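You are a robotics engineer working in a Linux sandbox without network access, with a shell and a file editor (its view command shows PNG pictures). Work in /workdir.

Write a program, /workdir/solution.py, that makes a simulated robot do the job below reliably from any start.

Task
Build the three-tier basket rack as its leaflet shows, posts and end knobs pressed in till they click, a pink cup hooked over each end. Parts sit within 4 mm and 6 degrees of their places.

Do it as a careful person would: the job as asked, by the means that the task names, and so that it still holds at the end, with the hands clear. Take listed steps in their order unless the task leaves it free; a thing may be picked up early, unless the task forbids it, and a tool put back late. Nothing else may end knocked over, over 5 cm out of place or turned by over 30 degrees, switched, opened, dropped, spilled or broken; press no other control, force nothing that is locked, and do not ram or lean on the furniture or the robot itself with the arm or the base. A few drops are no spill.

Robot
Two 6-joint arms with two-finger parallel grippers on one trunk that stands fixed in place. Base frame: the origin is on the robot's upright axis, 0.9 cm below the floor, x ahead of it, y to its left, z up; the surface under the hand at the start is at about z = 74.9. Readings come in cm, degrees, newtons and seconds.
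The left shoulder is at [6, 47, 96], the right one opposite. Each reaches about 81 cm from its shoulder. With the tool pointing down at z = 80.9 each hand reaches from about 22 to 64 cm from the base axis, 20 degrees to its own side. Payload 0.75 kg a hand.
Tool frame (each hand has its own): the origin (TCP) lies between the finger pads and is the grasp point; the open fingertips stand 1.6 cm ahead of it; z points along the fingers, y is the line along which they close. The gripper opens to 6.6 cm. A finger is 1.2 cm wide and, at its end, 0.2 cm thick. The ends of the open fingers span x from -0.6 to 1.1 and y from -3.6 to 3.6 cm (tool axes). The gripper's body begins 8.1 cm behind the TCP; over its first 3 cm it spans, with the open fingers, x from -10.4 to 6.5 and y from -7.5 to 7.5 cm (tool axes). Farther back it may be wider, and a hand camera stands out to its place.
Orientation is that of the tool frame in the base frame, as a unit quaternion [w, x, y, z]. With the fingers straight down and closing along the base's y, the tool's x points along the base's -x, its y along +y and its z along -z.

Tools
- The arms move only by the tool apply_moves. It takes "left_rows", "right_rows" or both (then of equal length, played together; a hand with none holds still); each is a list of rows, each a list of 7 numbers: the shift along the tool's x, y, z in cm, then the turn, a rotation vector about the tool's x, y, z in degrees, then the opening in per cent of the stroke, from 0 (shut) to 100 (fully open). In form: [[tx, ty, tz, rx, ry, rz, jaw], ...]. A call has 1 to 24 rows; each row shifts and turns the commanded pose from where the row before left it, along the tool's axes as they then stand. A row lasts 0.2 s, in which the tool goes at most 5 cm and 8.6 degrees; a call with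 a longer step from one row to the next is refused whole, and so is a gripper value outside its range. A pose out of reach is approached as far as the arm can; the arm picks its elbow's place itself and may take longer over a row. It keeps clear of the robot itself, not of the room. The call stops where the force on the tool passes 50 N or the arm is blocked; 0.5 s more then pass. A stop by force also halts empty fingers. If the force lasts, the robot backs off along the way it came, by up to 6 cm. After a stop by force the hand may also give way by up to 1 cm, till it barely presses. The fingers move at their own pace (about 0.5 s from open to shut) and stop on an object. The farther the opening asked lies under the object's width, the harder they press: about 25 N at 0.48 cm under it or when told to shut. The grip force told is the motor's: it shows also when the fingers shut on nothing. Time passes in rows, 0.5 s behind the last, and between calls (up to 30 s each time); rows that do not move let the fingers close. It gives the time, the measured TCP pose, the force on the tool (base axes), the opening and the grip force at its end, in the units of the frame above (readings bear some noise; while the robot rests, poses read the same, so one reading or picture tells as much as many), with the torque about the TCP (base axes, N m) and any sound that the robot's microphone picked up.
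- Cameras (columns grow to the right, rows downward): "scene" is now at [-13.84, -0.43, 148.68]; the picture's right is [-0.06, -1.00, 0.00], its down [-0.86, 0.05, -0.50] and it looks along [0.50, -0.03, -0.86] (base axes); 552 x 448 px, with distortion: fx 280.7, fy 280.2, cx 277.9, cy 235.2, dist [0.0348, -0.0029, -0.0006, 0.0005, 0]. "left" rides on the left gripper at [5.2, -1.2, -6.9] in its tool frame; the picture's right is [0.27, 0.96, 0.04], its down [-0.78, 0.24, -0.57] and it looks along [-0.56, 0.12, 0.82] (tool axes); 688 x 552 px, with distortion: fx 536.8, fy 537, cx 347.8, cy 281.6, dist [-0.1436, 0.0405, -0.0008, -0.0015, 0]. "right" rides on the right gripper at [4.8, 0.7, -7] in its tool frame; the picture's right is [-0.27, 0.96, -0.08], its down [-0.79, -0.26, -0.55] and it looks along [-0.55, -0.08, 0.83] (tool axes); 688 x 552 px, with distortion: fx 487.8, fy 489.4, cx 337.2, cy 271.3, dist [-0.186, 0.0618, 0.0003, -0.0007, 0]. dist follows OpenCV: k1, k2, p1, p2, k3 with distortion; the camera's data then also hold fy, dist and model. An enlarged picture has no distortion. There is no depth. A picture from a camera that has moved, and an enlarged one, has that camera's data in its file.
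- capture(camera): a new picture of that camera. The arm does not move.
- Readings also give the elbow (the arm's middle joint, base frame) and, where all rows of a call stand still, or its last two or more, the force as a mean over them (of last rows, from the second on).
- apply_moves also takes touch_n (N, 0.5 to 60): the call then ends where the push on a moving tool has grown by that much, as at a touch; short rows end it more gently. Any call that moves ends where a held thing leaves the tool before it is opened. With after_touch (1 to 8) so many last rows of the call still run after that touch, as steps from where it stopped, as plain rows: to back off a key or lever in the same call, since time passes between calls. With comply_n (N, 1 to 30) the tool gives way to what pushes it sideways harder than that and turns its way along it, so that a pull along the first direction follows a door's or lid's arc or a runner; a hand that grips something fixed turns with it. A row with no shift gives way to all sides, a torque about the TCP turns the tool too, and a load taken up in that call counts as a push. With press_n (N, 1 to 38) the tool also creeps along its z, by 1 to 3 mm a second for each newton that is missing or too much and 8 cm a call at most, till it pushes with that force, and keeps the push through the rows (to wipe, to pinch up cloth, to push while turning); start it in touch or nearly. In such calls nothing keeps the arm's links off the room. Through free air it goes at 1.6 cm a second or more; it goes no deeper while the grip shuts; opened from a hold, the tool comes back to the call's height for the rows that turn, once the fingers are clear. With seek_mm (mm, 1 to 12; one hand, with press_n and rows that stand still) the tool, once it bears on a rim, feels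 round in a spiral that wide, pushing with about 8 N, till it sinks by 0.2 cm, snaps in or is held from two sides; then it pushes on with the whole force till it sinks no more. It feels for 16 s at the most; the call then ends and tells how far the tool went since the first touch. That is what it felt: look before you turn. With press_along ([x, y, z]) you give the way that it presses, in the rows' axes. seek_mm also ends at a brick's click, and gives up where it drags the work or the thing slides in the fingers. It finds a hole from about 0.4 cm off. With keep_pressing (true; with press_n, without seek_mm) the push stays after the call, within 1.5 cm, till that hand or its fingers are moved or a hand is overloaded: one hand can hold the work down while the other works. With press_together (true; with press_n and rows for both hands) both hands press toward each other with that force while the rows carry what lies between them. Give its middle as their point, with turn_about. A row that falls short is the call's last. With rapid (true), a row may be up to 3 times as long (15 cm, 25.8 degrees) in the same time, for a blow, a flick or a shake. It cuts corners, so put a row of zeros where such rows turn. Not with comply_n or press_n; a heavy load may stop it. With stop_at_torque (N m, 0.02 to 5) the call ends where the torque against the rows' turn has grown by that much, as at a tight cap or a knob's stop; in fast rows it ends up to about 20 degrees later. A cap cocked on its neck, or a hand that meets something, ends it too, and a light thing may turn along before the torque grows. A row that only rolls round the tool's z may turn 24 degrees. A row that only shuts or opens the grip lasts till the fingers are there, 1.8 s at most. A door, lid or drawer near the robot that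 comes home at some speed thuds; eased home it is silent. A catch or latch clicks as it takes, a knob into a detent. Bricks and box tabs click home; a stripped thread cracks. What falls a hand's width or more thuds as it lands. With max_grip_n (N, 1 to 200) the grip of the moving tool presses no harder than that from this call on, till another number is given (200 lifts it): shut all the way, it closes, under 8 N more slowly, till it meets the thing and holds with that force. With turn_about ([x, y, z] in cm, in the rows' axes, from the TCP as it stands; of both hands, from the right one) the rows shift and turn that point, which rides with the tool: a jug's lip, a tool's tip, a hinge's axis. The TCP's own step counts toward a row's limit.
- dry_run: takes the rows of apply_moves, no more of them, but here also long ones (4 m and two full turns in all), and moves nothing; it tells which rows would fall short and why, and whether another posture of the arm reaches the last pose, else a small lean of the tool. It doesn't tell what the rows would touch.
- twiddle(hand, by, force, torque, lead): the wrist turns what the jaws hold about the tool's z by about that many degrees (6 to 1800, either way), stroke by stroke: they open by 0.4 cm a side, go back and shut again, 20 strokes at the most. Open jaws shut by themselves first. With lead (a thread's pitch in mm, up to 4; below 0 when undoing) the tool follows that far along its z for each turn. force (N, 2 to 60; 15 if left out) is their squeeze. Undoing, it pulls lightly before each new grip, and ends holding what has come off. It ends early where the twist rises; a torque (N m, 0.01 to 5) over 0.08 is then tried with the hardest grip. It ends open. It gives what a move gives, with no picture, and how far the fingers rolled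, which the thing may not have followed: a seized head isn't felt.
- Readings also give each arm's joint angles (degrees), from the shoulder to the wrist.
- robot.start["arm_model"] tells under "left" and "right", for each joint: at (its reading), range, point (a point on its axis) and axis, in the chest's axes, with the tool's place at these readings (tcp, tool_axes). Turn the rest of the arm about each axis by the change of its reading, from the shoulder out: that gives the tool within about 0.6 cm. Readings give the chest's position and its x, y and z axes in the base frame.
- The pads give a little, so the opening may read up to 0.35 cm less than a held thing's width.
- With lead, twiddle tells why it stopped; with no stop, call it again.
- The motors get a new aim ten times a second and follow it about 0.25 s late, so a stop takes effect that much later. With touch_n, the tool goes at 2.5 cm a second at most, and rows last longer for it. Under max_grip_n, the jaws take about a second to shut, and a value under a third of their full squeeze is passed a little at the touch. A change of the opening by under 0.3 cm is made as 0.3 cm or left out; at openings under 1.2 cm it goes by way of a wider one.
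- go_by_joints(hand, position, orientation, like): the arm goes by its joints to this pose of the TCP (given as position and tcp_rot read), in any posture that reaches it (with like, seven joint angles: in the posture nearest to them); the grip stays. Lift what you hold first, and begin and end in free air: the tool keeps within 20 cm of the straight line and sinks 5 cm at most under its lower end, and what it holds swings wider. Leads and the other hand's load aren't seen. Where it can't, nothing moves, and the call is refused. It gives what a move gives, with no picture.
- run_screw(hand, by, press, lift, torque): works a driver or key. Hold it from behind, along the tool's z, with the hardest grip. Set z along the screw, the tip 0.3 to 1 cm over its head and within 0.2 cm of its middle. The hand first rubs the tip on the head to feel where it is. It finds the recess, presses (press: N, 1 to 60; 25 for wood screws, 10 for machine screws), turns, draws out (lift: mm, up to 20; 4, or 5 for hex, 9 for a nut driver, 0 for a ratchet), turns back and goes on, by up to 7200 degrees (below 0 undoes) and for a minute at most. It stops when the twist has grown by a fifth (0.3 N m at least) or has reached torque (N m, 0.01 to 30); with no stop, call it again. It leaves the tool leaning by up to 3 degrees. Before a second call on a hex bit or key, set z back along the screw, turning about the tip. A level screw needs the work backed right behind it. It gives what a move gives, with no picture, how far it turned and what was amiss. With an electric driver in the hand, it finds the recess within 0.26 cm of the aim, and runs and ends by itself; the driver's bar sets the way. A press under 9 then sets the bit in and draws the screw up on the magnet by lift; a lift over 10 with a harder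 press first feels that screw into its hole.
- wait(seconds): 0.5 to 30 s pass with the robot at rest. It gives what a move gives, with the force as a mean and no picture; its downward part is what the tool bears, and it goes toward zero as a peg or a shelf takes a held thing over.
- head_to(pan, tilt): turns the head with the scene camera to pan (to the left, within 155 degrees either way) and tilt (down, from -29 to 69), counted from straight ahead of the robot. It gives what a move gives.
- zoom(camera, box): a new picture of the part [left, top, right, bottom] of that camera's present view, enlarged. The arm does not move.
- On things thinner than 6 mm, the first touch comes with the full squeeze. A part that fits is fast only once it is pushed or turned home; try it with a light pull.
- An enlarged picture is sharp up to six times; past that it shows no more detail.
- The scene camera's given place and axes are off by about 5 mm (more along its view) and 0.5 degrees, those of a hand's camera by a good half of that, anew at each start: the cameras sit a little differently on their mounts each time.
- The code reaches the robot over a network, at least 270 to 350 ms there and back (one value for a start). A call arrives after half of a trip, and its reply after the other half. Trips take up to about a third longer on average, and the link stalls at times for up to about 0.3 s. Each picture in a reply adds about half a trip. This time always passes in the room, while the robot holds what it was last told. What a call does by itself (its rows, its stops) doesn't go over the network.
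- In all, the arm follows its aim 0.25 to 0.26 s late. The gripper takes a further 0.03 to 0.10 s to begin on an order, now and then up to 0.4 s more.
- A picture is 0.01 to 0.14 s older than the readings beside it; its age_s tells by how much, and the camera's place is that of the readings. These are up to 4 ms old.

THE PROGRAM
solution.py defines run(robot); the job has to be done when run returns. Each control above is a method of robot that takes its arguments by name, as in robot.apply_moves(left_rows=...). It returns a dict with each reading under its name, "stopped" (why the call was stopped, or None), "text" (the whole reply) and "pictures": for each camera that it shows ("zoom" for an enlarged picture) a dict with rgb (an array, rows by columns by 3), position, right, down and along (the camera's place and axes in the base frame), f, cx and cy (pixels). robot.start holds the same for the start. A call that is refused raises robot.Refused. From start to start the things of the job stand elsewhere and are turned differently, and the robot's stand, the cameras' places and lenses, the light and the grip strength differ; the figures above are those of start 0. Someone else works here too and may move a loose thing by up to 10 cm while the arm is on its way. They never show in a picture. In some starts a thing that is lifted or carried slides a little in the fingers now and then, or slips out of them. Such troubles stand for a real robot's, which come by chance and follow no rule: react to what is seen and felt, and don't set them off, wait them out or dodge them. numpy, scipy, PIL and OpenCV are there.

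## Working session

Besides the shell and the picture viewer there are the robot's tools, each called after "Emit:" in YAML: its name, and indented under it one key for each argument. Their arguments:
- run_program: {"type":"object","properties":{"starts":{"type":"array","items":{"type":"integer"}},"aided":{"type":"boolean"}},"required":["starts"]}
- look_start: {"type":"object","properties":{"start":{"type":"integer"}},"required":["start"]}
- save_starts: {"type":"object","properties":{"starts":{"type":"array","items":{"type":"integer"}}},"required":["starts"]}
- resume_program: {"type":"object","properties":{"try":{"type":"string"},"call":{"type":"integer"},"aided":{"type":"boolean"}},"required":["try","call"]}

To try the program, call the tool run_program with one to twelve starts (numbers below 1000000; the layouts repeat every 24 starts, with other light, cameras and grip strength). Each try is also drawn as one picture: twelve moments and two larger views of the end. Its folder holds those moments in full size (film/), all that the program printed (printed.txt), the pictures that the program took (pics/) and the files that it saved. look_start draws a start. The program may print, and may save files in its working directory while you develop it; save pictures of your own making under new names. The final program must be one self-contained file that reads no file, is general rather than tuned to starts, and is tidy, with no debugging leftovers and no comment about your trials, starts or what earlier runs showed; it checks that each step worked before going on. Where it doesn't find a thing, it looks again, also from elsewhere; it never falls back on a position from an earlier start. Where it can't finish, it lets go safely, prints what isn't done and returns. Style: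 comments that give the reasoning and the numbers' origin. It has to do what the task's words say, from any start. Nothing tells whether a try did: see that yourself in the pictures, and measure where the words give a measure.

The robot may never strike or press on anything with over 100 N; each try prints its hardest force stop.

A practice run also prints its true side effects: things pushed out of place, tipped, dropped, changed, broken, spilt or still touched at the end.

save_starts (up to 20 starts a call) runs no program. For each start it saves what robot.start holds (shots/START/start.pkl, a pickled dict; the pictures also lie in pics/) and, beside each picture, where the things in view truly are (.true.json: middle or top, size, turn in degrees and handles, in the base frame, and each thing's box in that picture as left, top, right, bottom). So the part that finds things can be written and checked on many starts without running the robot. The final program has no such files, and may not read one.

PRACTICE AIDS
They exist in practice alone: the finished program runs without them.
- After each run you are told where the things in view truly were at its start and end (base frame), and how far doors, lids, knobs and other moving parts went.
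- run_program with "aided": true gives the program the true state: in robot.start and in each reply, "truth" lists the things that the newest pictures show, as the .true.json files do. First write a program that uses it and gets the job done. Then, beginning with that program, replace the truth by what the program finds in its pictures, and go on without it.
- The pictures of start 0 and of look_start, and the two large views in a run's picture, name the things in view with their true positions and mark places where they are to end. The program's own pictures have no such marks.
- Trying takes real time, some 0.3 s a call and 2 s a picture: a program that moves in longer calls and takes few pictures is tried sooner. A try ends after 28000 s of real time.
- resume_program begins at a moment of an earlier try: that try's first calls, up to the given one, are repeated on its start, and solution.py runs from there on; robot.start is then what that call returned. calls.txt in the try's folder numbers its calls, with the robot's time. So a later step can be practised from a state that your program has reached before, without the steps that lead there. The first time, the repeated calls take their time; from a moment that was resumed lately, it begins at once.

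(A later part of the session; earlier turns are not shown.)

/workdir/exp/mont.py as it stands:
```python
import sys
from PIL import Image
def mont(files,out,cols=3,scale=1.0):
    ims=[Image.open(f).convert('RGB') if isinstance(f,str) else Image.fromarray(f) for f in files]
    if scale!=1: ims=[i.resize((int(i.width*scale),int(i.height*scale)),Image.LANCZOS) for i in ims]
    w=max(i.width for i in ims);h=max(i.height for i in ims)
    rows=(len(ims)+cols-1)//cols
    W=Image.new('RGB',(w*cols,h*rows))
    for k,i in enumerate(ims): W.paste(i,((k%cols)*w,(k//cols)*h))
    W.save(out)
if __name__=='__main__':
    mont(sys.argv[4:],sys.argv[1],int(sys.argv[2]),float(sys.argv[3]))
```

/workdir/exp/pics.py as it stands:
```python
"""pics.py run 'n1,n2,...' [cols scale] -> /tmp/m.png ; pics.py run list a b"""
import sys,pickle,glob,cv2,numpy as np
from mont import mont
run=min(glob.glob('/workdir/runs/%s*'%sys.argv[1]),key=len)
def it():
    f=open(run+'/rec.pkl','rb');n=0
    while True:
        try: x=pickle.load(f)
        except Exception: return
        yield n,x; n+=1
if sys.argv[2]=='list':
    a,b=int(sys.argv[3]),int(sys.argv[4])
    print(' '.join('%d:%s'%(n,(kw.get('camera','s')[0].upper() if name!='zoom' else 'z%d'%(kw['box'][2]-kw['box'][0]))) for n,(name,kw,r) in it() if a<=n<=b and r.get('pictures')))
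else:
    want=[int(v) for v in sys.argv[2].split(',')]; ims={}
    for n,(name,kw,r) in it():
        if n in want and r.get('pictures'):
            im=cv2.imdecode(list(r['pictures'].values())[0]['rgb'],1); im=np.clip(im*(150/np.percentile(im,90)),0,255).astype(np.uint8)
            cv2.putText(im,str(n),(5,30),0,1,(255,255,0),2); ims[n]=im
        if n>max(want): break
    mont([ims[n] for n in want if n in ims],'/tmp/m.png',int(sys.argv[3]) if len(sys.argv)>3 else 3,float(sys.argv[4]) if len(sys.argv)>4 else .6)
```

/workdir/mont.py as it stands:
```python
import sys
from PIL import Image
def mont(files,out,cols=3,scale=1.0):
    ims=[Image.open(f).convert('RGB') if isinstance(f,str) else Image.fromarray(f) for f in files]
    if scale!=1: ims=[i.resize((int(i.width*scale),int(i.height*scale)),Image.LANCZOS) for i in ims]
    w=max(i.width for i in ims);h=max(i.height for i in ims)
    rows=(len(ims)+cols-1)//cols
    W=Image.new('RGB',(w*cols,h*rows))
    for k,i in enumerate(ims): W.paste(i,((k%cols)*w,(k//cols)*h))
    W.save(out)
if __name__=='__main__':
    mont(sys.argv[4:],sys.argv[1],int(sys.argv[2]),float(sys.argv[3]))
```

```bash
cd /workdir && cat src/50_bench.py
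```

```text
# ----------------------------------------------------------------------------
# The bench: what stands on it, and how the arms get about without touching it.
# ----------------------------------------------------------------------------

KIT = {"purple": 1, "green": 1, "blue": 1, "cup": 2, "divider": 4, "long post": 4, "short post": 4, "knob": 4}
MIDDLE = np.array([45, 0, SURFACE])  # of the place of work
MAT = 1.0  # the thickness of the mat that the kit is laid out on
# The robot's own platform, as the hand cameras show it.
PLATFORM = Convex(corners((-20, 17.4), (-70, 70), (60, 83.3)))


class Bench:
    def __init__(self, link):
        self.link = link
        self.arms = [Arm(link, side) for side in ("left", "right")]
        self.things, self.fences, self.holders = [], [], []
        self.scale, self.table = 1.0, SURFACE - MAT
        self.head = self.mat = self.mat_edge = self.table_edge = None
        self.size_flaw, self.calibration = Flaws([0.04]), []
        self.last_seen = dict.fromkeys(KIT, MIDDLE)
        self.misgivings = []  # poses of the tools at which something went wrong
        self.suspects = []  # places where something may have been taken for a part
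        self.dice = np.random.default_rng(0)

    def loose(self, *kinds):
        return [t for t in self.things if t.parent is None and not t.fitted and t.shape.kind in (kinds or KIT)]

    def ground(self, x, y):
        """The height at which a thing would rest: on the table, the mat or a basket's floor."""
        on_mat = self.mat is None or self.mat.distance(np.array([x, y, self.table + MAT / 2])) < 0
        floors = [t.world[2, 3] - Basket.DEPTH * self.scale for t in self.things if isinstance(t.shape, Basket)
                  and (abs(put(inv(t.world), [x, y, t.world[2, 3]]))[:2] < t.shape.sockets[0, :2]).all()]
        return max(floors + [self.table + MAT * on_mat])

    def within_work(self, point):
        """Parts lie on the mat, before it or close beside it; what lies farther out belongs to other work."""
        x, y, _ = put(inv(self.mat_edge), point)
        ends = put(inv(self.mat_edge), self.mat.points)[:, 1]
        return x < 40 and ends.min() - 14 < y < ends.max() + 11

    def credible(self, thing):
        """Behind the fences, white paper and labels can pass for posts and knobs."""
        fenced = any(fence.distance(thing.middle + 12 * Z) < 0 for fence in self.fences)
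        suspect = any(norm(thing.middle - spot) < 3 for spot in self.suspects)
        return self.within_work(thing.middle) and not suspect and not (fenced and thing.shape.tint is None)

    # --- getting to know the robot and the place

    def prepare(self):
        for arm in self.arms:
            self.find_camera(arm)
        self.head = Head(self.link)
        sights = self.find_baskets()
        # Till the small parts are known, the arms stay above the tallest of them.
        self.holders = [Convex(corners((20, 75), (-55, 45), (self.table, self.table + 10)))]
        self.fence_in()
        self.calibrate(sights, 7)
        self.table = self.things[0].T[2, 3] - self.things[0].shape.height - MAT
        picture = self.head.survey()
        self.find_mat(picture)
        self.find_table_edge()
        self.take_stock(picture)
        self.fence_in()
        self.look_closer()

    def find_camera(self, arm):
        """Parks the arm, and on the way finds how its camera really sits, from the fingers' outlines."""
        arm.resync()
        pictures = [arm.picture()]
        for aims in np.array_split(arm.sweep([arm.aim, arm.home]), 3):
            arm.play(aims, STROKE)
            pictures.append(arm.picture())
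        arm.tool.expect(arm.tool.T)
        locate([Sight(picture, arm.tool) for picture in pictures], 0.8)
        arm.camera.expect(arm.camera.T)

    def find_baskets(self):
        """Gives a sight of each basket, and finds from the first one's size that of the kit, roughly."""
        picture, sights = self.head.overview(), []
        for kind in Basket.COLOURS:
            for factor in (1.0, 0.95, 1.05):
                shape = Basket(kind, self.scale * factor)
                basket, _ = next(self.head.search(picture, shape, lambda: self.things, CELLS, self.ground), (None, 0))
                if basket:
                    break
            else:
                raise Setback(f"the {kind} basket is nowhere to be seen")
            eye = self.head.view.T[:3, 3]
            # The first basket stands well within the mat, so it tells the cameras what is level.
            lean = 2.0 if self.things else 0.03
            basket.expect(pose(basket.T[:3, 3]) @ spun(heading(basket.T[:3, 0])), [4, 4, 4, lean, lean, 3])
            sights.append(Sight(self.head.zoom([basket]), basket))
            locate(sights[-1:], 2.0)
            if not self.things:
                factor = (eye[2] - SURFACE) / (eye[2] - basket.T[2, 3] + basket.shape.height)
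                self.scale = basket.shape.scale * factor
                basket.shape, basket.T[:3, 3] = Basket(kind, self.scale), eye + factor * (basket.T[:3, 3] - eye)
                refine(sights)
                basket.prior[:3, 3] = basket.T[:3, 3]
            print(kind, basket.T[:3, 3], round(sights[-1].support, 2), self.scale)  # DEV
            self.things.append(basket)
        return sights

    def calibrate(self, overhead, views):
        """Fits the errors of the scene camera and the arms to its sights of baskets and to their views of them."""
        head, baskets = self.head.view, [sight.thing for sight in overhead]
        # The task gives the scene camera's error as about 5 mm, more along its view, and 0.5 degrees.
        head.expect(head.T, [0.5, 0.5, 0.8, 0.5, 0.5, 0.5])
        for sight in overhead:
            self.keep_for_calibration([sight])
        self.fit_errors(50.0)
        for arm in self.arms:
            poses = self.viewpoints(arm, [basket.T[:3, 3] for basket in baskets], (20, 36), 60)
            lacking = views
            for _ in range(min(2 * views, len(poses))):
                # Next comes the pose that the arm is least sure of.
                effects = [arm.flaw_effects(T) / PLAY[:, None] for T in poses]
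                self.travel(arm, poses.pop(np.argmax([np.trace(H @ arm.flaws.cov @ H.T) for H in effects])), STROKE)
                picture, effects = arm.picture(), arm.flaw_effects(arm.reading())
                arm.tool.expect(arm.tool.T, effects @ arm.flaws.cov @ effects.T + np.diag(PLAY ** 2))
                sights = [s for s in (Sight(picture, basket, [arm.tool]) for basket in baskets) if s.draw() > 60]
                locate(sights, 2.5)
                print(arm.side, 'cal', gap(arm.tool.prior, arm.tool.T), [round(s.support, 2) for s in sights], round(self.scale, 4))  # DEV
                sights = [sight for sight in sights if sight.support > 0.7]
                if sum(sight.count for sight in sights) > 150:
                    self.keep_for_calibration(sights, arm)
                    self.fit_errors(1.5)
                    lacking -= 1
                arm.refresh()
                if not lacking:
                    break
            if lacking > views / 3:
                raise Setback(f"the {arm.side} hand's camera does not make out the baskets")
        head.expect(head.T)
        print('calibrated', round(self.scale, 4), [round(float(np.median(abs(s.misses()[0]))), 1) for s in self.calibration])  # DEV
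        # The baskets will move; the kept pictures go on showing copies that stay.
        for basket in baskets:
            twin = copy.copy(basket)
            for sight in self.calibration:
                sight.thing = twin if sight.thing is basket else sight.thing
            basket.expect(basket.T)
        self.park()

    def keep_for_calibration(self, sights, arm=None):
        """Hangs a picture on the errors that are sought.

        Pictures cannot tell a larger kit from nearer cameras, but the arms' known
        steps can: so the kit's size enters as a stretch of all the cameras' places.
        """
        picture = sights[0].picture
        W = picture.world
        stretch = np.r_[(W[:3, 3] - MIDDLE) @ W[:3, :3], 0, 0, 0][:, None]
        if arm is None:
            picture.parent = Flawed(pose(), self.size_flaw, stretch, self.head.view)
        else:
            tool = Frame(pose(), PLAY, Flawed(arm.reading(), arm.flaws, arm.flaw_effects(arm.reading())))
            picture.parent = Flawed(arm.camera.T, self.size_flaw, stretch, tool)
            tool.T = inv(tool.parent.T) @ W @ inv(picture.parent.T)
        self.calibration += sights

    def fit_errors(self, tolerance):
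        adjust(self.calibration, tolerance, rounds=2)
        factor = 1 / (1 + self.size_flaw.values[0])
        self.scale *= factor
        self.size_flaw.values[:] = 0
        for sight in self.calibration:
            sight.points = sight.points * factor
        for thing in dict.fromkeys([sight.thing for sight in self.calibration] + self.things):
            thing.shape = shape_of(thing.shape.kind, self.scale)
            thing.T[:3, 3] = MIDDLE + factor * (thing.T[:3, 3] - MIDDLE)
        for each in self.arms:
            each.refresh()

    def find_verge(self, pictures, x, length):
        """The straight edge near x where the table meets something dark: the mat beyond it, or the drop before it."""
        facing = 0 if x > 28 else 180
        verge = Thing(Verge(length), pose([x, 0, self.table]) @ spun(facing), [8, 0.01, 0.01, 0.01, 0.01, 8])
        sights = self.sights(pictures, [verge])
        for sight in sights:
            sight.slide(8, [verge.T @ spun(yaw) for yaw in np.arange(-9, 9.1, 0.4)])
        adjust(sights, 200.0)
        refine(sights)
        print('verge', verge.T[:3, 3], heading(verge.T[:3, 0]), [(round(s.support, 2), s.count) for s in sights])  # DEV
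        return verge.T @ spun(facing) if support(sights) > 0.5 else None

    def find_mat(self, picture):
        self.mat_edge = self.find_verge([picture], 39, 56)
        if self.mat_edge is None:
            raise Setback("the mat's front edge is not to be seen")
        # Its ends lie where the step from bright to dark gives out.
        ys = np.arange(-60, 60, 0.25)
        before, behind = (picture.colours(picture.pixels(put(self.mat_edge, corners([x], ys, [0])))).mean(1)
                          for x in (-0.7, 0.4))
        dark = ys[ndimage.median_filter(behind < 0.65 * before, 9) & (before > 0.6 * self.head.grey.mean())]
        run = max(np.split(dark, np.flatnonzero(np.diff(dark) > 9) + 1), key=len)
        print('mat ends', run[0], run[-1])  # DEV
        self.mat = Convex(put(self.mat_edge, corners((0, 36), (run[0], run[-1]), (-1, MAT))))

    def find_table_edge(self):
        """The platform hides the table's front edge from the scene camera, so the hands look for it."""
        for arm in self.arms:
            self.travel(arm, pose([25, 12 * arm.sign, 98], turn(-90 * arm.sign * Z) @ DOWN), STROKE)
            picture = arm.picture()
            uv = picture.pixels(corners(range(23, 33), range(-20, 21), [self.table]))
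            arm.grey = np.median(picture.colours(uv[picture.shows(uv) & (uv[:, 1] < 0.3 * picture.size[1])]), axis=0)
            if self.table_edge is None:
                self.table_edge = self.find_verge([picture], 19, 36)
        if self.table_edge is None:
            # The table reaches at least as far as the scene camera sees it over the platform.
            brink = self.head.view.pixels(PLATFORM.points.max(0) * [1, 0, 1])
            self.table_edge = pose(self.head.view.at_height(brink, self.table)[0])

    def fence_in(self):
        """Fences keep the arms off all that is not of the kit: the leaflet, and whatever stands around."""
        z = self.table
        outlines = [put(t.world, t.shape.points) for t in self.things if t.shape.tint is not None or t.sunk]
        leftmost = max(outlines[:3], key=lambda points: points[:, 1].mean())
        low, high = np.vstack(outlines).min(0), np.vstack(outlines).max(0)
        back, middle = leftmost[:, 0].max() + 0.5, leftmost[:, 1].mean()
        self.fences = [Convex(corners(*ranges)) for ranges in (
            ((0, 130), (-90, 90), (z - 30, z)), ((back, 130), (middle - 30, 90), (z, z + 30)),
            ((high[0] + 4, 130), (-90, 90), (z, z + 26)), ((44, 130), (high[1] + 13, 99), (z, z + 26)),
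            ((25, 130), (-99, min(low[1] - 9, -49)), (z, z + 26)), ((0, 130), (-99, min(low[1] - 14, -60)), (z, 150)))]
        self.fences += [PLATFORM] + [self.mat] * (self.mat is not None)

    # --- looking

    def screens(self, picture):
        """All that may hide a thing in the picture; first asked for before the arms move on."""
        if picture.robot is None:
            deck = np.c_[PLATFORM.points[:, :2], np.maximum(PLATFORM.points[:, 2], self.table + 5)]
            picture.robot = [Thing(Shape("platform", 1.0, [deck], []), pose())]
            for arm in self.arms:
                limbs = [arm.tool] if arm.camera in picture.chain() else arm.limbs()
                picture.robot += [Thing(limb.shape, limb.world) for limb in limbs]
        return self.things + picture.robot

    def sights(self, pictures, things):
        out = [Sight(picture, thing, self.screens(picture)) for picture in pictures for thing in things]
        return [sight for sight in out if sight.draw() >= 10]

    def look_from(self, arm, T):
        self.travel(arm, T, STROKE)
        picture = arm.picture()
        self.screens(picture)
        return picture.detached()

    def viewpoints(self, arm, targets, distances, count):
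        """Poses, drawn at random and well clear of things, from which the hand's camera sees a target."""
        view = unit([0.5, 0, 1.2] - arm.camera.T[:3, 3])
        poses = []
        for _ in range(60 * count):
            tip, lean, spin = self.dice.uniform([0, 0, -180], [360, 45, 180])
            R = turn(toward(tip) * lean) @ turn(Z * spin) @ DOWN
            target = targets[self.dice.integers(len(targets))]
            T = pose(target - R @ (arm.camera.T[:3, 3] + view * self.dice.uniform(*distances)), R)
            if (R @ view)[2] < -0.55 and arm.strain(T) < 0.6 and self.clearance(arm, T, STROKE, far=4) >= 4:
                poses.append(T)
                if len(poses) == count:
                    break
        return poses

    def take_stock(self, picture, kinds=tuple(KIT)):
        """Checks the loose things against a picture, and searches it for those that are missing."""
        known = functools.partial(self.screens, picture)
        for thing in self.loose(*kinds):
            whole, T = Sight(picture, thing).draw(border=-1000), thing.T
            for sight in self.sights([picture], [thing]):
                if len(sight.points) > 0.6 * whole:
                    loosen(thing, 0.5)
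                    refine([sight])
                    stain = self.head.stain(picture, thing.shape.kind, shaded=True)
                    if self.head.merit(sight, stain) < 0.72 * fair_merit(thing):
                        self.lose(thing)
                    thing.expect(thing.T if norm(gap(T, thing.T)[:3]) > 0.3 else T)
        # What is plain to see is taken first, so that it is known when a hand goes to look at the rest.
        doubtful, cells = {}, [cell for cell in CELLS if self.within_work([*cell, self.table])]
        for kind in filter(self.missing, kinds):
            offers = self.head.search(picture, shape_of(kind, self.scale), known, cells, self.ground)
            offers = (offer for offer in offers if self.credible(offer[0]))
            for thing, worth in offers:
                if worth < 0.65 or not thing.sunk and (thing.shape.tint is None or thing.T[2, 2] < 0.9):
                    doubtful[kind] = itertools.chain([(thing, worth)], offers)
                    break
                self.admit(thing)
                if not self.missing(kind):
                    break
        if picture.parent is self.head.view:
            self.map_holders(picture)
        for kind, offers in doubtful.items():
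            for thing, _ in itertools.islice(offers, self.missing(kind) + 2):
                if self.study(thing, picture):
                    self.admit(thing)
                if not self.missing(kind):
                    break

    def missing(self, kind):
        return KIT[kind] - sum(thing.shape.kind == kind for thing in self.things)

    def admit(self, thing):
        # A divider looks much the same either way up.
        thing.expect(thing.T @ pose(R=turn(180 * X * (isinstance(thing.shape, Divider) and thing.T[2, 2] < 0))))
        self.things.append(thing)
        self.last_seen[thing.shape.kind] = thing.middle

    def lose(self, thing):
        print('   lost', thing.shape.kind, thing.middle)  # DEV
        self.things = [other for other in self.things if other is not thing]
        self.last_seen[thing.shape.kind] = thing.middle

    def study(self, thing, first):
        """Looks at a doubtful thing from two more sides; tells whether it is there, and finds how it lies."""
        middle, shape, eyes = thing.middle, thing.shape, [first.world[:3, 3]]
        # Parts that are still missing may stand anywhere, as tall as a long post.
        options = [(arm, T) for arm in self.arms for T in self.viewpoints(arm, [middle], (20, 28), 20)
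                   if T[2, 3] > self.table + 16]
        pieces = [piece for other in self.things if other is not thing for piece in other.pieces]
        pictures = [first]

        def novelty(option):
            eye = (option[1] @ option[0].camera.T)[:3, 3]
            points = put(thing.T, shape.cloud[::5])
            seen = 1 - hidden(pieces, eye, points + unit(eye - points), 0.3).mean()
            return seen ** 2 * min(angle(eye - middle, other - middle) for other in eyes)

        for _ in range(2 if options else 0):
            arm, T = max(options, key=novelty)
            options = [option for option in options if option[0] is arm]
            pictures.append(self.look_from(arm, T))
            eyes.append(pictures[-1].T[:3, 3])
        sights = [Sight(picture, thing, self.screens(picture)) for picture in pictures]
        # One outline tells neither which end is which, nor whether the thing lies on another.
        turns = [thing.T[:3, :3]] + [thing.T[:3, :3] @ turn(180 * X)] * (isinstance(shape, Pegged) and not thing.sunk)
        if shape.kind == "knob" and not thing.sunk:
            turns += [np.eye(3)] + [T[:3, :3] for T in stances(shape)[1][1][::2]]
        best = (0.0, thing.T)
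        for nearer in (0, 1.8, -1.2, 3.6):
            for R in turns:
                thing.expect(pose(middle + nearer * unit(eyes[0] - middle) - R @ shape.middle, R))
                loosen(thing, 0.7)
                locate(sights, 1.5, tries=2)
                best = max(best, (support(sights), thing.T), key=lambda fit: fit[0])
            if best[0] > 0.75:
                break
        thing.expect(best[1])
        print('studied', thing.middle, round(angle(thing.T[:3, 2], Z)), round(heading(thing.T[:3, 2])), round(best[0], 2), nearer, len(pictures))  # DEV
        return best[0] > 0.66 and len(pictures) > 1

    def look_around(self):
        """Takes stock with the scene camera, and searches with the hands' cameras for what that does not show."""
        self.park()
        self.take_stock(self.head.survey())
        self.look_closer()
        self.suspects = []

    def look_closer(self):
        spots = list(corners((29, 45, 60), (-36, -18, 0, 16, 32), [self.table + MAT]))
        spots += [np.array([*self.last_seen[kind][:2], self.table + MAT]) for kind in filter(self.missing, KIT)]
        while spots and any(map(self.missing, KIT)):
            kinds = list(filter(self.missing, KIT))
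            spot = spots.pop(np.argmin(norm(spots - self.last_seen[kinds[0]], axis=1)))
            arm = self.arms[int(spot[1] < 0)]
            poses = self.viewpoints(arm, [spot], (30, 44), 25)
            if poses:
                steepest = max(poses, key=lambda T: unit((T @ arm.camera.T)[:3, 3] - spot)[2])
                self.take_stock(self.look_from(arm, steepest), kinds)

    def map_holders(self, picture):
        """A holder stands where wood is seen both at the height of its top and, unless hidden, at its foot."""
        wood = self.head.stain(picture, "wood")
        xs, ys = np.arange(30, 66, 0.2), np.arange(-50, 42, 0.2)
        top, foot = (corners(xs, ys, [self.table + MAT + z]) for z in (1.6 * self.scale, 0.3))
        covered = ndimage.binary_dilation(wood | silhouette(picture, self.things), iterations=2)
        seen = [ndimage.map_coordinates(mask, picture.pixels(points).T[::-1], order=0).reshape(len(xs), -1)
                for mask, points in ((wood, top), (covered, foot))]
        mask = ndimage.binary_closing(ndimage.binary_opening(seen[0] & seen[1]), np.ones((3, 3)), iterations=5)
        self.holders = [Patch(top.reshape(len(xs), -1, 3), mask)] if mask.any() else []

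    # --- getting about

    def room(self, balls, ignore=(), far=3.0, more=()):
        """The least distance of balls (x, y, z, radius) from all things and some more, up to far."""
        groups = [(balls, self.fences + self.holders)]
        for thing in [*self.things, *more]:
            if thing not in ignore:
                near = balls[norm(balls[:, :3] - thing.middle, axis=1) - balls[:, 3] < thing.shape.radius + far]
                groups += [(near, thing.bulk)] if len(near) else []
        for near, pieces in groups:
            for piece in pieces:
                nearer = near[norm(near[:, :3] - piece.centre, axis=1) - near[:, 3] < piece.radius + far]
                if len(nearer):
                    far = min(far, (piece.distance(nearer[:, :3]) - nearer[:, 3]).min())
                    if far < -1:
                        return far
        return far

    def clearance(self, arm, T, width, ignore=(), far=3.0, loaded=False):
        """The room around the arm at tool pose T, with what it holds if loaded."""
        balls = arm.balls(T, width)
        if loaded and arm.held:
            balls = np.vstack([balls, np.pad(put(T @ arm.held.T, arm.held.shape.cloud), ((0, 0), (0, 1)))])
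        limbs = [limb for other in self.arms if other is not arm and other.held for limb in other.limbs()]
        return self.room(balls, [arm.held, *ignore], far, limbs)

    def route(self, arm, goal, width):
        """Aims that lead to the goal 4 cm clear of things, but for where the way begins and ends."""
        room_at = functools.partial(self.clearance, arm, width=width, far=4, loaded=True)
        ends = [(T, room_at(T)) for T in (arm.tool.T, goal)]
        least = min(0.1, ends[0][1] - 0.4)

        def climb(reading, level, back):
            """Readings up to a level, drawn toward the robot by back or as far as that needs, with a halt there."""
            out, rise = [], level - reading[2, 3]
            for height in np.linspace(0, rise, int(rise / 3.9) + 2)[1:]:
                q = np.clip(arm.joints(pose([-min(height, back), 0, height]) @ reading), JOINT_LOW, JOINT_HIGH)
                fold = max(0, 46 - q[2])
                out.append(arm.links(q + [0, -fold / 2, fold, 0, -fold / 2, 0])[0])
            return out + out[-1:]

        def needed(T):
            return min([3.9] + [room - np.clip(room / 2, 0.2, 0.7) + 0.4 * max(0, norm((T - end)[:2, 3]) - 2)
                                for end, room in ends])

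        last, best = arm.reading_for(goal), (-2.5, None, None)
        levels = [max(arm.aim[2, 3], last[2, 3]) + more for more in (0, 4, 8, 12, 17, 23, 30)]
        for back, level in [(0, 0), *itertools.product((0, 3), levels)]:
            stops = climb(arm.aim, level, back) + climb(last, level, 0)[::-1] if level else []
            aims, rooms, spare = arm.sweep([arm.aim, *stops, last]), [ends[0][1]], 0.0
            for T in arm.trail(aims):
                rooms.append(room_at(T))
                spare = min(spare, rooms[-1] - needed(T)) if rooms[-1] > least else -np.inf
                if spare <= best[0]:
                    break
            else:
                best = (spare, aims, rooms)
            if spare >= 0:
                break
        spare, aims, rooms = best
        if spare < -0.6: print('   tight route', round(spare, 2), [round(r, 2) for _, r in ends])  # DEV
        if aims is None:
            raise Setback(f"there is no clear way for the {arm.side} arm")
        # Within 2 cm of things the arm goes at a third of its pace.
        return [aim for k, (a, b) in enumerate(zip([arm.aim] + aims, aims))
                for aim in (between(a, b, 1.4) if min(rooms[k:k + 2]) < 2 else [b])]

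    def travel(self, arm, goal, opening=None):
        """One arm works at a time; the other waits at home, unless it holds something out."""
        if goal is not arm.home:
            self.park(but=arm)
        arm.resync()
        arm.play(self.route(arm, goal, max(arm.width, opening or 0)), opening)

    def park(self, but=None):
        for arm in self.arms:
            if not (arm is but or arm.at_home or arm.held):
                self.travel(arm, arm.home)

    def best_pose(self, arm, poses, width, ignore=(), bound=np.inf, lift=5.0, taking=None):
        """The cheapest of the tool's poses, by the arm's ease and the room around it, and its cost."""
        costs = []
        for T in poses:
            cost = arm.strain(T) if T[2, 3] - 9 * T[2, 2] > self.table + 4 else np.inf
            if cost < bound:
                q = arm.joints(T)
                cost = max(cost, arm.strain(raised(T, lift))) + (q[3] / 160) ** 2 + (q[5] / 400) ** 2
                cost += sum(0.5 for bad in self.misgivings if abs((T - bad)[:3] * [1, 1, 1, 0.12]).max() < 0.4)
            costs.append(cost)
        best = (bound, None)
        for k in np.argsort(costs):
            if costs[k] >= best[0]:
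                break
            room = self.clearance(arm, poses[k], width, ignore, far=1.0)
            if taking and room > 0.05:
                # On their way in the fingertips may pass close over a holder, but must not catch on it.
                room = min(room, 2 * self.clearance(arm, poses[k], taking.shape.girth, [taking], far=0.5))
            if room < 0.05:
                continue
            # The robot keeps its hand 7 mm off the platform, going by its uncorrected readings.
            balls = arm.balls(raised(arm.reading_for(poses[k]), -1), width)
            room = min(room, (PLATFORM.distance(balls[:, :3]) - balls[:, 3]).min() - 0.7)
            cost = costs[k] + (1 - room) ** 4
            if room > 0.05 and cost < best[0]:
                # Beyond the fingers the hand's shape is known less well, and it sways more.
                body = self.room(arm.balls(poses[k], width)[len(arm.finger_cloud):], [arm.held, *ignore], 2.5)
                cost += (1 - body / 2.5) ** 2
                best = min(best, (cost, poses[k]), key=lambda pair: pair[0])
        return best
```

```bash
cd /workdir && exp/lg 020_start17 300 420 "down|press " | cut -c1-170 | head -70; python3 exp/pics.py 020_start17 list 370 395
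```

```text
 302 aligned 6 [0.15 1.42] 0.25 [-1.7 4.4 3.6]
 310 rack [-0.16 -0.08 0.38] [(0.83, 133), (0.82, 280)]
 310 seated True [-0.06 0.04 0.18 0.33 0.3 -0.] [(0.92, 75), (0.9, 85)]
 313 PRESS left [-69. 15. 106. 0. 59. 6.] [0.01 -0.06 0.45]
 318 TAKE long post t=651.4 left cost 0.15 open 3.9 tilt 24 [47.55 19.72 79.49] -> [34.11 -7.15 78.29] [-37. 28. 102. 21. 29. -43.]
 322 seen [-0.04 0.02 0.06] [0.13 -0.11 0.63] [(1.0, 50), (1.0, 109)]
 327 at pick [-0.05 0.01 -0.05] [-0.09 0.24 -0.11] [-3. 0.5 3.8]
 328 shut 1.79 1.89
 329 lifted [-0.03 0.09 2.01] [0.19 -0.14 -0.15] [-1.3 -0.2 -9.6]
 333 held [-0. 0.01 -0.03 -0.13 -0.29 -0.01] [(0.99, 94), (1.0, 10)]
 333 rack [0.06 0.03 -0.1] [(0.83, 328)]
 336 held [-0. 0. 0. 0.03 0.04 -0.02] [(1.0, 94)]
 336 rack [-0. 0. -0.02] [(0.82, 313)]
 338 aligned 2 [0.04 1.67] 0.34 [1.4 -5.1 5.9]
 346 rack [0.05 0.04 0.] [(0.76, 295)]
 346 seated True [0.01 0.01 0.08 0. 0.1 0.] [(1.0, 31), (1.0, 86)]
 352 PRESS right [55. 32. 78. 0. 70. -5.] [0.09 -0.12 0.43]
 357 TAKE long post t=716.3 left cost 0.35 open 3.9 tilt 24 [43.89 13.81 79.53] -> [20.79 -7.79 78.29] [-37. 29. 101. -20. 30. 40.]
 362 seen [0.04 -0.01 -0.06] [-0.09 -0.17 2.68] [(1.0, 60), (0.99, 87)]
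 368 at pick [0.04 -0.07 0.1] [0.05 -0.25 -0.12] [3.4 -1.4 5.8]
 369 shut 1.79 1.89
 370 lifted [-0.16 0.15 1.91] [-0.14 -0.05 0.04] [3.7 -1.4 -8.6]
 374 held [0. 0.02 0.01 0.22 0.48 -0.32] [(0.99, 93), (0.97, 75)]
 374 rack [-0.13 0.21 -0.39] [(0.57, 178)]
 376 rack [-0.12 0.22 -0.44] [(0.62, 202)]
 381 held [0. -0. -0. 0.04 0.05 -0.13] [(1.0, 94), (0.97, 73)]
 381 rack [-0.01 -0.01 0.07] [(0.53, 170)]
 383 rack [0. 0. 0.] [(0.58, 189)]
 384 Setback: the rack is not seen
 389 held [-0.03 0.03 0.04 -0.69 -0.37 0.01] [(0.97, 93), (0.98, 42)]
 391 aligned 1 [0.02 0.54] -0.04 [1.2 -4.3 7.]
 405 TAKE long post t=788.1 left cost 0.50 open 3.9 tilt 24 [29.27 33.69 78.38] -> [20.51 -7.88 78.29] [-30. 20. 120. 0. 63. 0.]
 409 seen [0.02 -0.04 0.07] [0.11 -0.44 -2.] [(1.0, 53), (0.97, 103)]
 415 at pick [-0.19 0.15 -0.07] [-0.11 0.5 -0.12] [-6.4 4.1 2.5]
 416 shut 1.79 1.89
 417 lifted [-0.09 0.03 1.63] [0.09 0.32 0.02] [-1.9 2.9 -10.1]
373:L 374:z92 376:z92 380:L 381:z92 383:z92 384:z359 388:L 389:z92
```

```bash
cd /workdir && exp/lg 020_start31 40 300 "down|press |cal " | cut -c1-170 | head -110
```

```text
 56 calibrated 0.9426 [0.2, 0.2, 0.2, 0.1, 0.2, 0.2, 0.2, 0.3, 0.2, 0.2, 0.4, 0.2, 0.2, 0.2, 0.2, 0.2, 0.3, 0.6, 0.2, 0.3, 0.2, 0.2, 0.1, 0.3]
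 64 verge [36.29 -0.19 74.15] 3.994342489315548 [(1.0, 150)]
 64 mat ends -46.75 36.75
 66 verge [16.89 -0.01 74.15] -179.83258606792145 [(1.0, 81)]
 69 ? cup 0.99 [40.48 -37.65 77.7] 0
 69 ? cup 0.99 [50.05 -38.71 77.75] 0
 69 ? divider 1.0 [40.4 -25.69 77.47] 0
 69 ? divider 1.0 [48.19 -23.75 77.47] 0
 69 ? divider 1.0 [50.57 -24.95 77.49] 0
 69 ? divider 1.0 [43.79 -25.44 77.47] 0
 69 ? long post 1.0 [39.76 29.23 79.97] 0
 69 ? long post 0.99 [40.98 19.52 79.97] 0
 69 ? long post 0.94 [46.46 15.25 79.97] 0
 69 ? long post 0.99 [40.38 24.37 79.97] 0
 69 ? short post 0.99 [41.56 14.64 78.93] 0
 69 ? short post 0.98 [45.84 20.11 78.93] 0
 69 ? short post 0.97 [44.63 29.83 78.94] 0
 69 ? short post 0.98 [45.24 24.97 78.93] 0
 69 ? knob 1.0 [40.31 -7.81 76.95] 0
 69 ? knob 1.0 [39.48 1.58 76.95] 0
 69 ? knob 1.0 [39.89 -3.11 76.95] 0
 71 ? knob 1.0 [44.88 6.5 76.76] 172
 76 studied [44.08 5.87 76.04] 159 153 0.83 0 3
 76 site [26.44 1.99 78.67] strip 19.3 spare 3.8
 76 TAKE knob t=167.0 left cost 0.37 open 4.4 tilt 8 [39.48 1.58 76.95] -> [28.24 33.7 75.47] [-53. 49. 66. -1. 57. 6.]
 80 seen [-0.05 0.09 0.1] [0.05 -0.06 0.37] [(1.0, 79), (0.26, 27)]
 85 at pick [0.04 -0.02 0.01] [0.09 -0.07 -0.17] [-4. 4.6 4.1]
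 86 shut 2.09 2.36
 87 lifted [-0.05 -0.05 2.03] [0.17 0.15 -0.08] [0.6 -2.3 -7.4]
 91 held [0.19 0.08 -0.12 1.22 -0.61 -0.27] [(0.89, 50), (0.76, 48)]
 94 aligned 2 [0.04 0.33] 0.14 [-3.7 3.2 5.3]
 102 seated False [0.09 0.06 0.04 2.86 1.5 0.] [(1.0, 79), (0.76, 83)]
 102 TAKE knob t=236.4 right cost 0.32 open 4.4 tilt 8 [39.91 -3.13 76.95] -> [32.63 -29.15 75.47] [53. 47. 70. -1. 55. 6.]
 107 seen [-0.18 0.09 0.08] [0.19 -0.08 -8.6] [(1.0, 77), (0.8, 35)]
 111 at pick [-0.09 -0.1 0.12] [0.13 0.15 -0.03] [-1.9 -3.4 4.8]
 112 shut 2.09 2.36
 113 lifted [-0.15 -0.17 1.56] [-0.22 0.9 -0.22] [-0.1 -0.4 -8.6]
 117 held [0.05 0.02 -0.1 -0.65 0.95 -0.04] [(0.95, 52), (0.94, 50)]
 120 aligned 2 [0.02 0.4] -0.04 [2.5 0.4 5.7]
 128 seated False [0.08 0.03 0.09 -0.96 -0.05 -0.] [(0.99, 83), (0.64, 84)]
 128 TAKE purple t=308.9 right cost 0.70 open 2.3 tilt 8 [51.87 -2.48 77.41] -> [26.44 1.99 78.67] [39. 51. 63. -5. 60. -148.]
 132 seen [-0.05 0.01 0.04] [0.05 -0.01 0.01] [(0.91, 81), (0.97, 332)]
 137 at pick [-0.14 -0.05 -0.19] [-0.18 -0.3 -0.26] [-14. -11. 4.4]
 138 shut 0.19 0.28
 139 lifted [-0.02 -0.11 1.57] [-0.24 -0.34 0.06] [2.5 1.9 -8.1]
 143 held [0.08 -0.17 -0.3 -0.34 0.56 0.25] [(0.62, 16), (1.0, 265)]
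 146 aligned 2 [0.26 0.55] -0.01 [-1.7 -2.7 5.1]
 153 seated False [0.18 0.51 1.08 -5.6 -0.82 -0.48] [(0.67, 84), (0.87, 200)]
 159 studied [26.23 2.31 77.3] 7 -175 0.8 0 3
 159 Setback: the purple basket does not stand flat on its site
 168 lost knob [43.86 5.65 75.88]
 175 ? knob 0.78 [37.37 30.38 76.66] 174
 179 studied [39.8 29.19 77.59] 169 105 0.75 3.6 3
 179 TAKE purple t=452.9 left cost 0.01 open 2.3 tilt 7 [26.23 2.31 77.3] -> [26.44 1.99 78.67] [-62. 43. 76. 7. 58. 22.]
 183 seen [0.01 -0.09 0.04] [0.58 -0.07 0.22] [(0.91, 77), (0.94, 291)]
 189 at pick [0.09 -0.1 0.05] [0.03 -0.14 -0.21] [-2.2 1.3 3.5]
 190 shut 0.19 0.28
 191 lifted [0.06 0.01 1.85] [-0.35 -0.15 -0.23] [2.1 -4.4 -7.7]
 195 held [0.02 -0.07 0.05 0.33 -0.03 0.18] [(1.0, 13), (0.97, 380)]
 197 aligned 1 [0.45 1.2] -0.29 [6.6 -9.5 15.]
 202 held [-0.29 0.01 0.07 -0.04 -6.72 0.03] [(1.0, 13), (0.99, 369)]
 204 aligned 2 [0.65 1.16] -1.29 [1.2 2.5 18.4]
 210 held [-0.24 0. 0.05 0.01 -5.4 -0.01] [(1.0, 14), (0.95, 368)]
 212 aligned 2 [0.47 1.14] -0.77 [2.4 -4.5 14.7]
 217 held [-0.27 0.01 0.06 0.17 -5.29 -0.08] [(0.93, 15), (0.93, 349)]
 219 aligned 2 [0.53 1.12] -0.91 [3.5 -5.8 13.8]
 224 held [-0.16 -0.02 0.04 0.08 -4.53 0.18] [(0.86, 16), (0.96, 327)]
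 227 aligned 3 [0.61 1.03] -1.19 [8. -9. 14.4]
 232 held [-0.17 -0.02 0.01 -0.13 -3.89 -0.07] [(0.62, 16), (0.99, 322)]
 234 aligned 2 [0.74 1.51] -1.3 [3.6 -5.8 19.4]
 237 Setback: the purple does not go into its seat
 238 tight route -2.5 [0.32, -0.07]
 238 Setback: there is no clear way for the left arm
 239 tight route -2.5 [4, -0.07]
 239 Setback: there is no clear way for the left arm
 240 tight route -2.5 [4, -0.07]
 240 Setback: there is no clear way for the left arm
 241 tight route -2.5 [4, -0.07]
 241 Setback: there is no clear way for the left arm
 242 tight route -2.5 [4, -0.07]
 242 Setback: there is no clear way for the left arm
 243 tight route -2.5 [4, -0.07]
 243 Setback: there is no clear way for the left arm
 244 tight route -2.5 [4, -0.07]
 244 Given up, since there is no clear way for the left arm. Not fitted: purple (1), green (1), blue (1), cup (2), divider (4), long post (4), short p
 245 real 1129 cpu 183
```

```bash
cd /workdir && python3 exp/pics.py 020_start31 list 60 180; ls runs/020_start31 | head; grep -i "knob" runs/020_start31/*.txt | grep -iv "TAKE\|? knob\|lost" | head
```

```text
60:z138 61:z138 62:z138 63:z138 64:z138 66:L 69:R 71:R 74:L 76:L 79:L 80:z92 90:L 91:z92 101:L 102:z92 106:R 107:z92 116:R 117:z92 127:R 128:z92 131:R 132:z92 142:R 143:z92 152:R 153:z92 157:L 159:L 163:z138 164:z138 165:z138 166:z138 167:z138 168:z138 170:L 173:L 175:L 177:L 179:L
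calls.txt
ck.pkl
film
film.png
log.txt
pics
printed.txt
rec.pkl
solution.py
runs/020_start31/log.txt: 244 Given up, since there is no clear way for the left arm. Not fitted: purple (1), green (1), blue (1), cup (2), divider (4), long post (4), short post (4), knob (4).
runs/020_start31/printed.txt: purple (1), green (1), blue (1), cup (2), divider (4), long post (4), short post (4), knob (4).
```

```bash
cd /workdir && python3 exp/pics.py 020_start31 71,74,76,80,107,128,132,143,153 3 0.6
```

```text
(no output)
```

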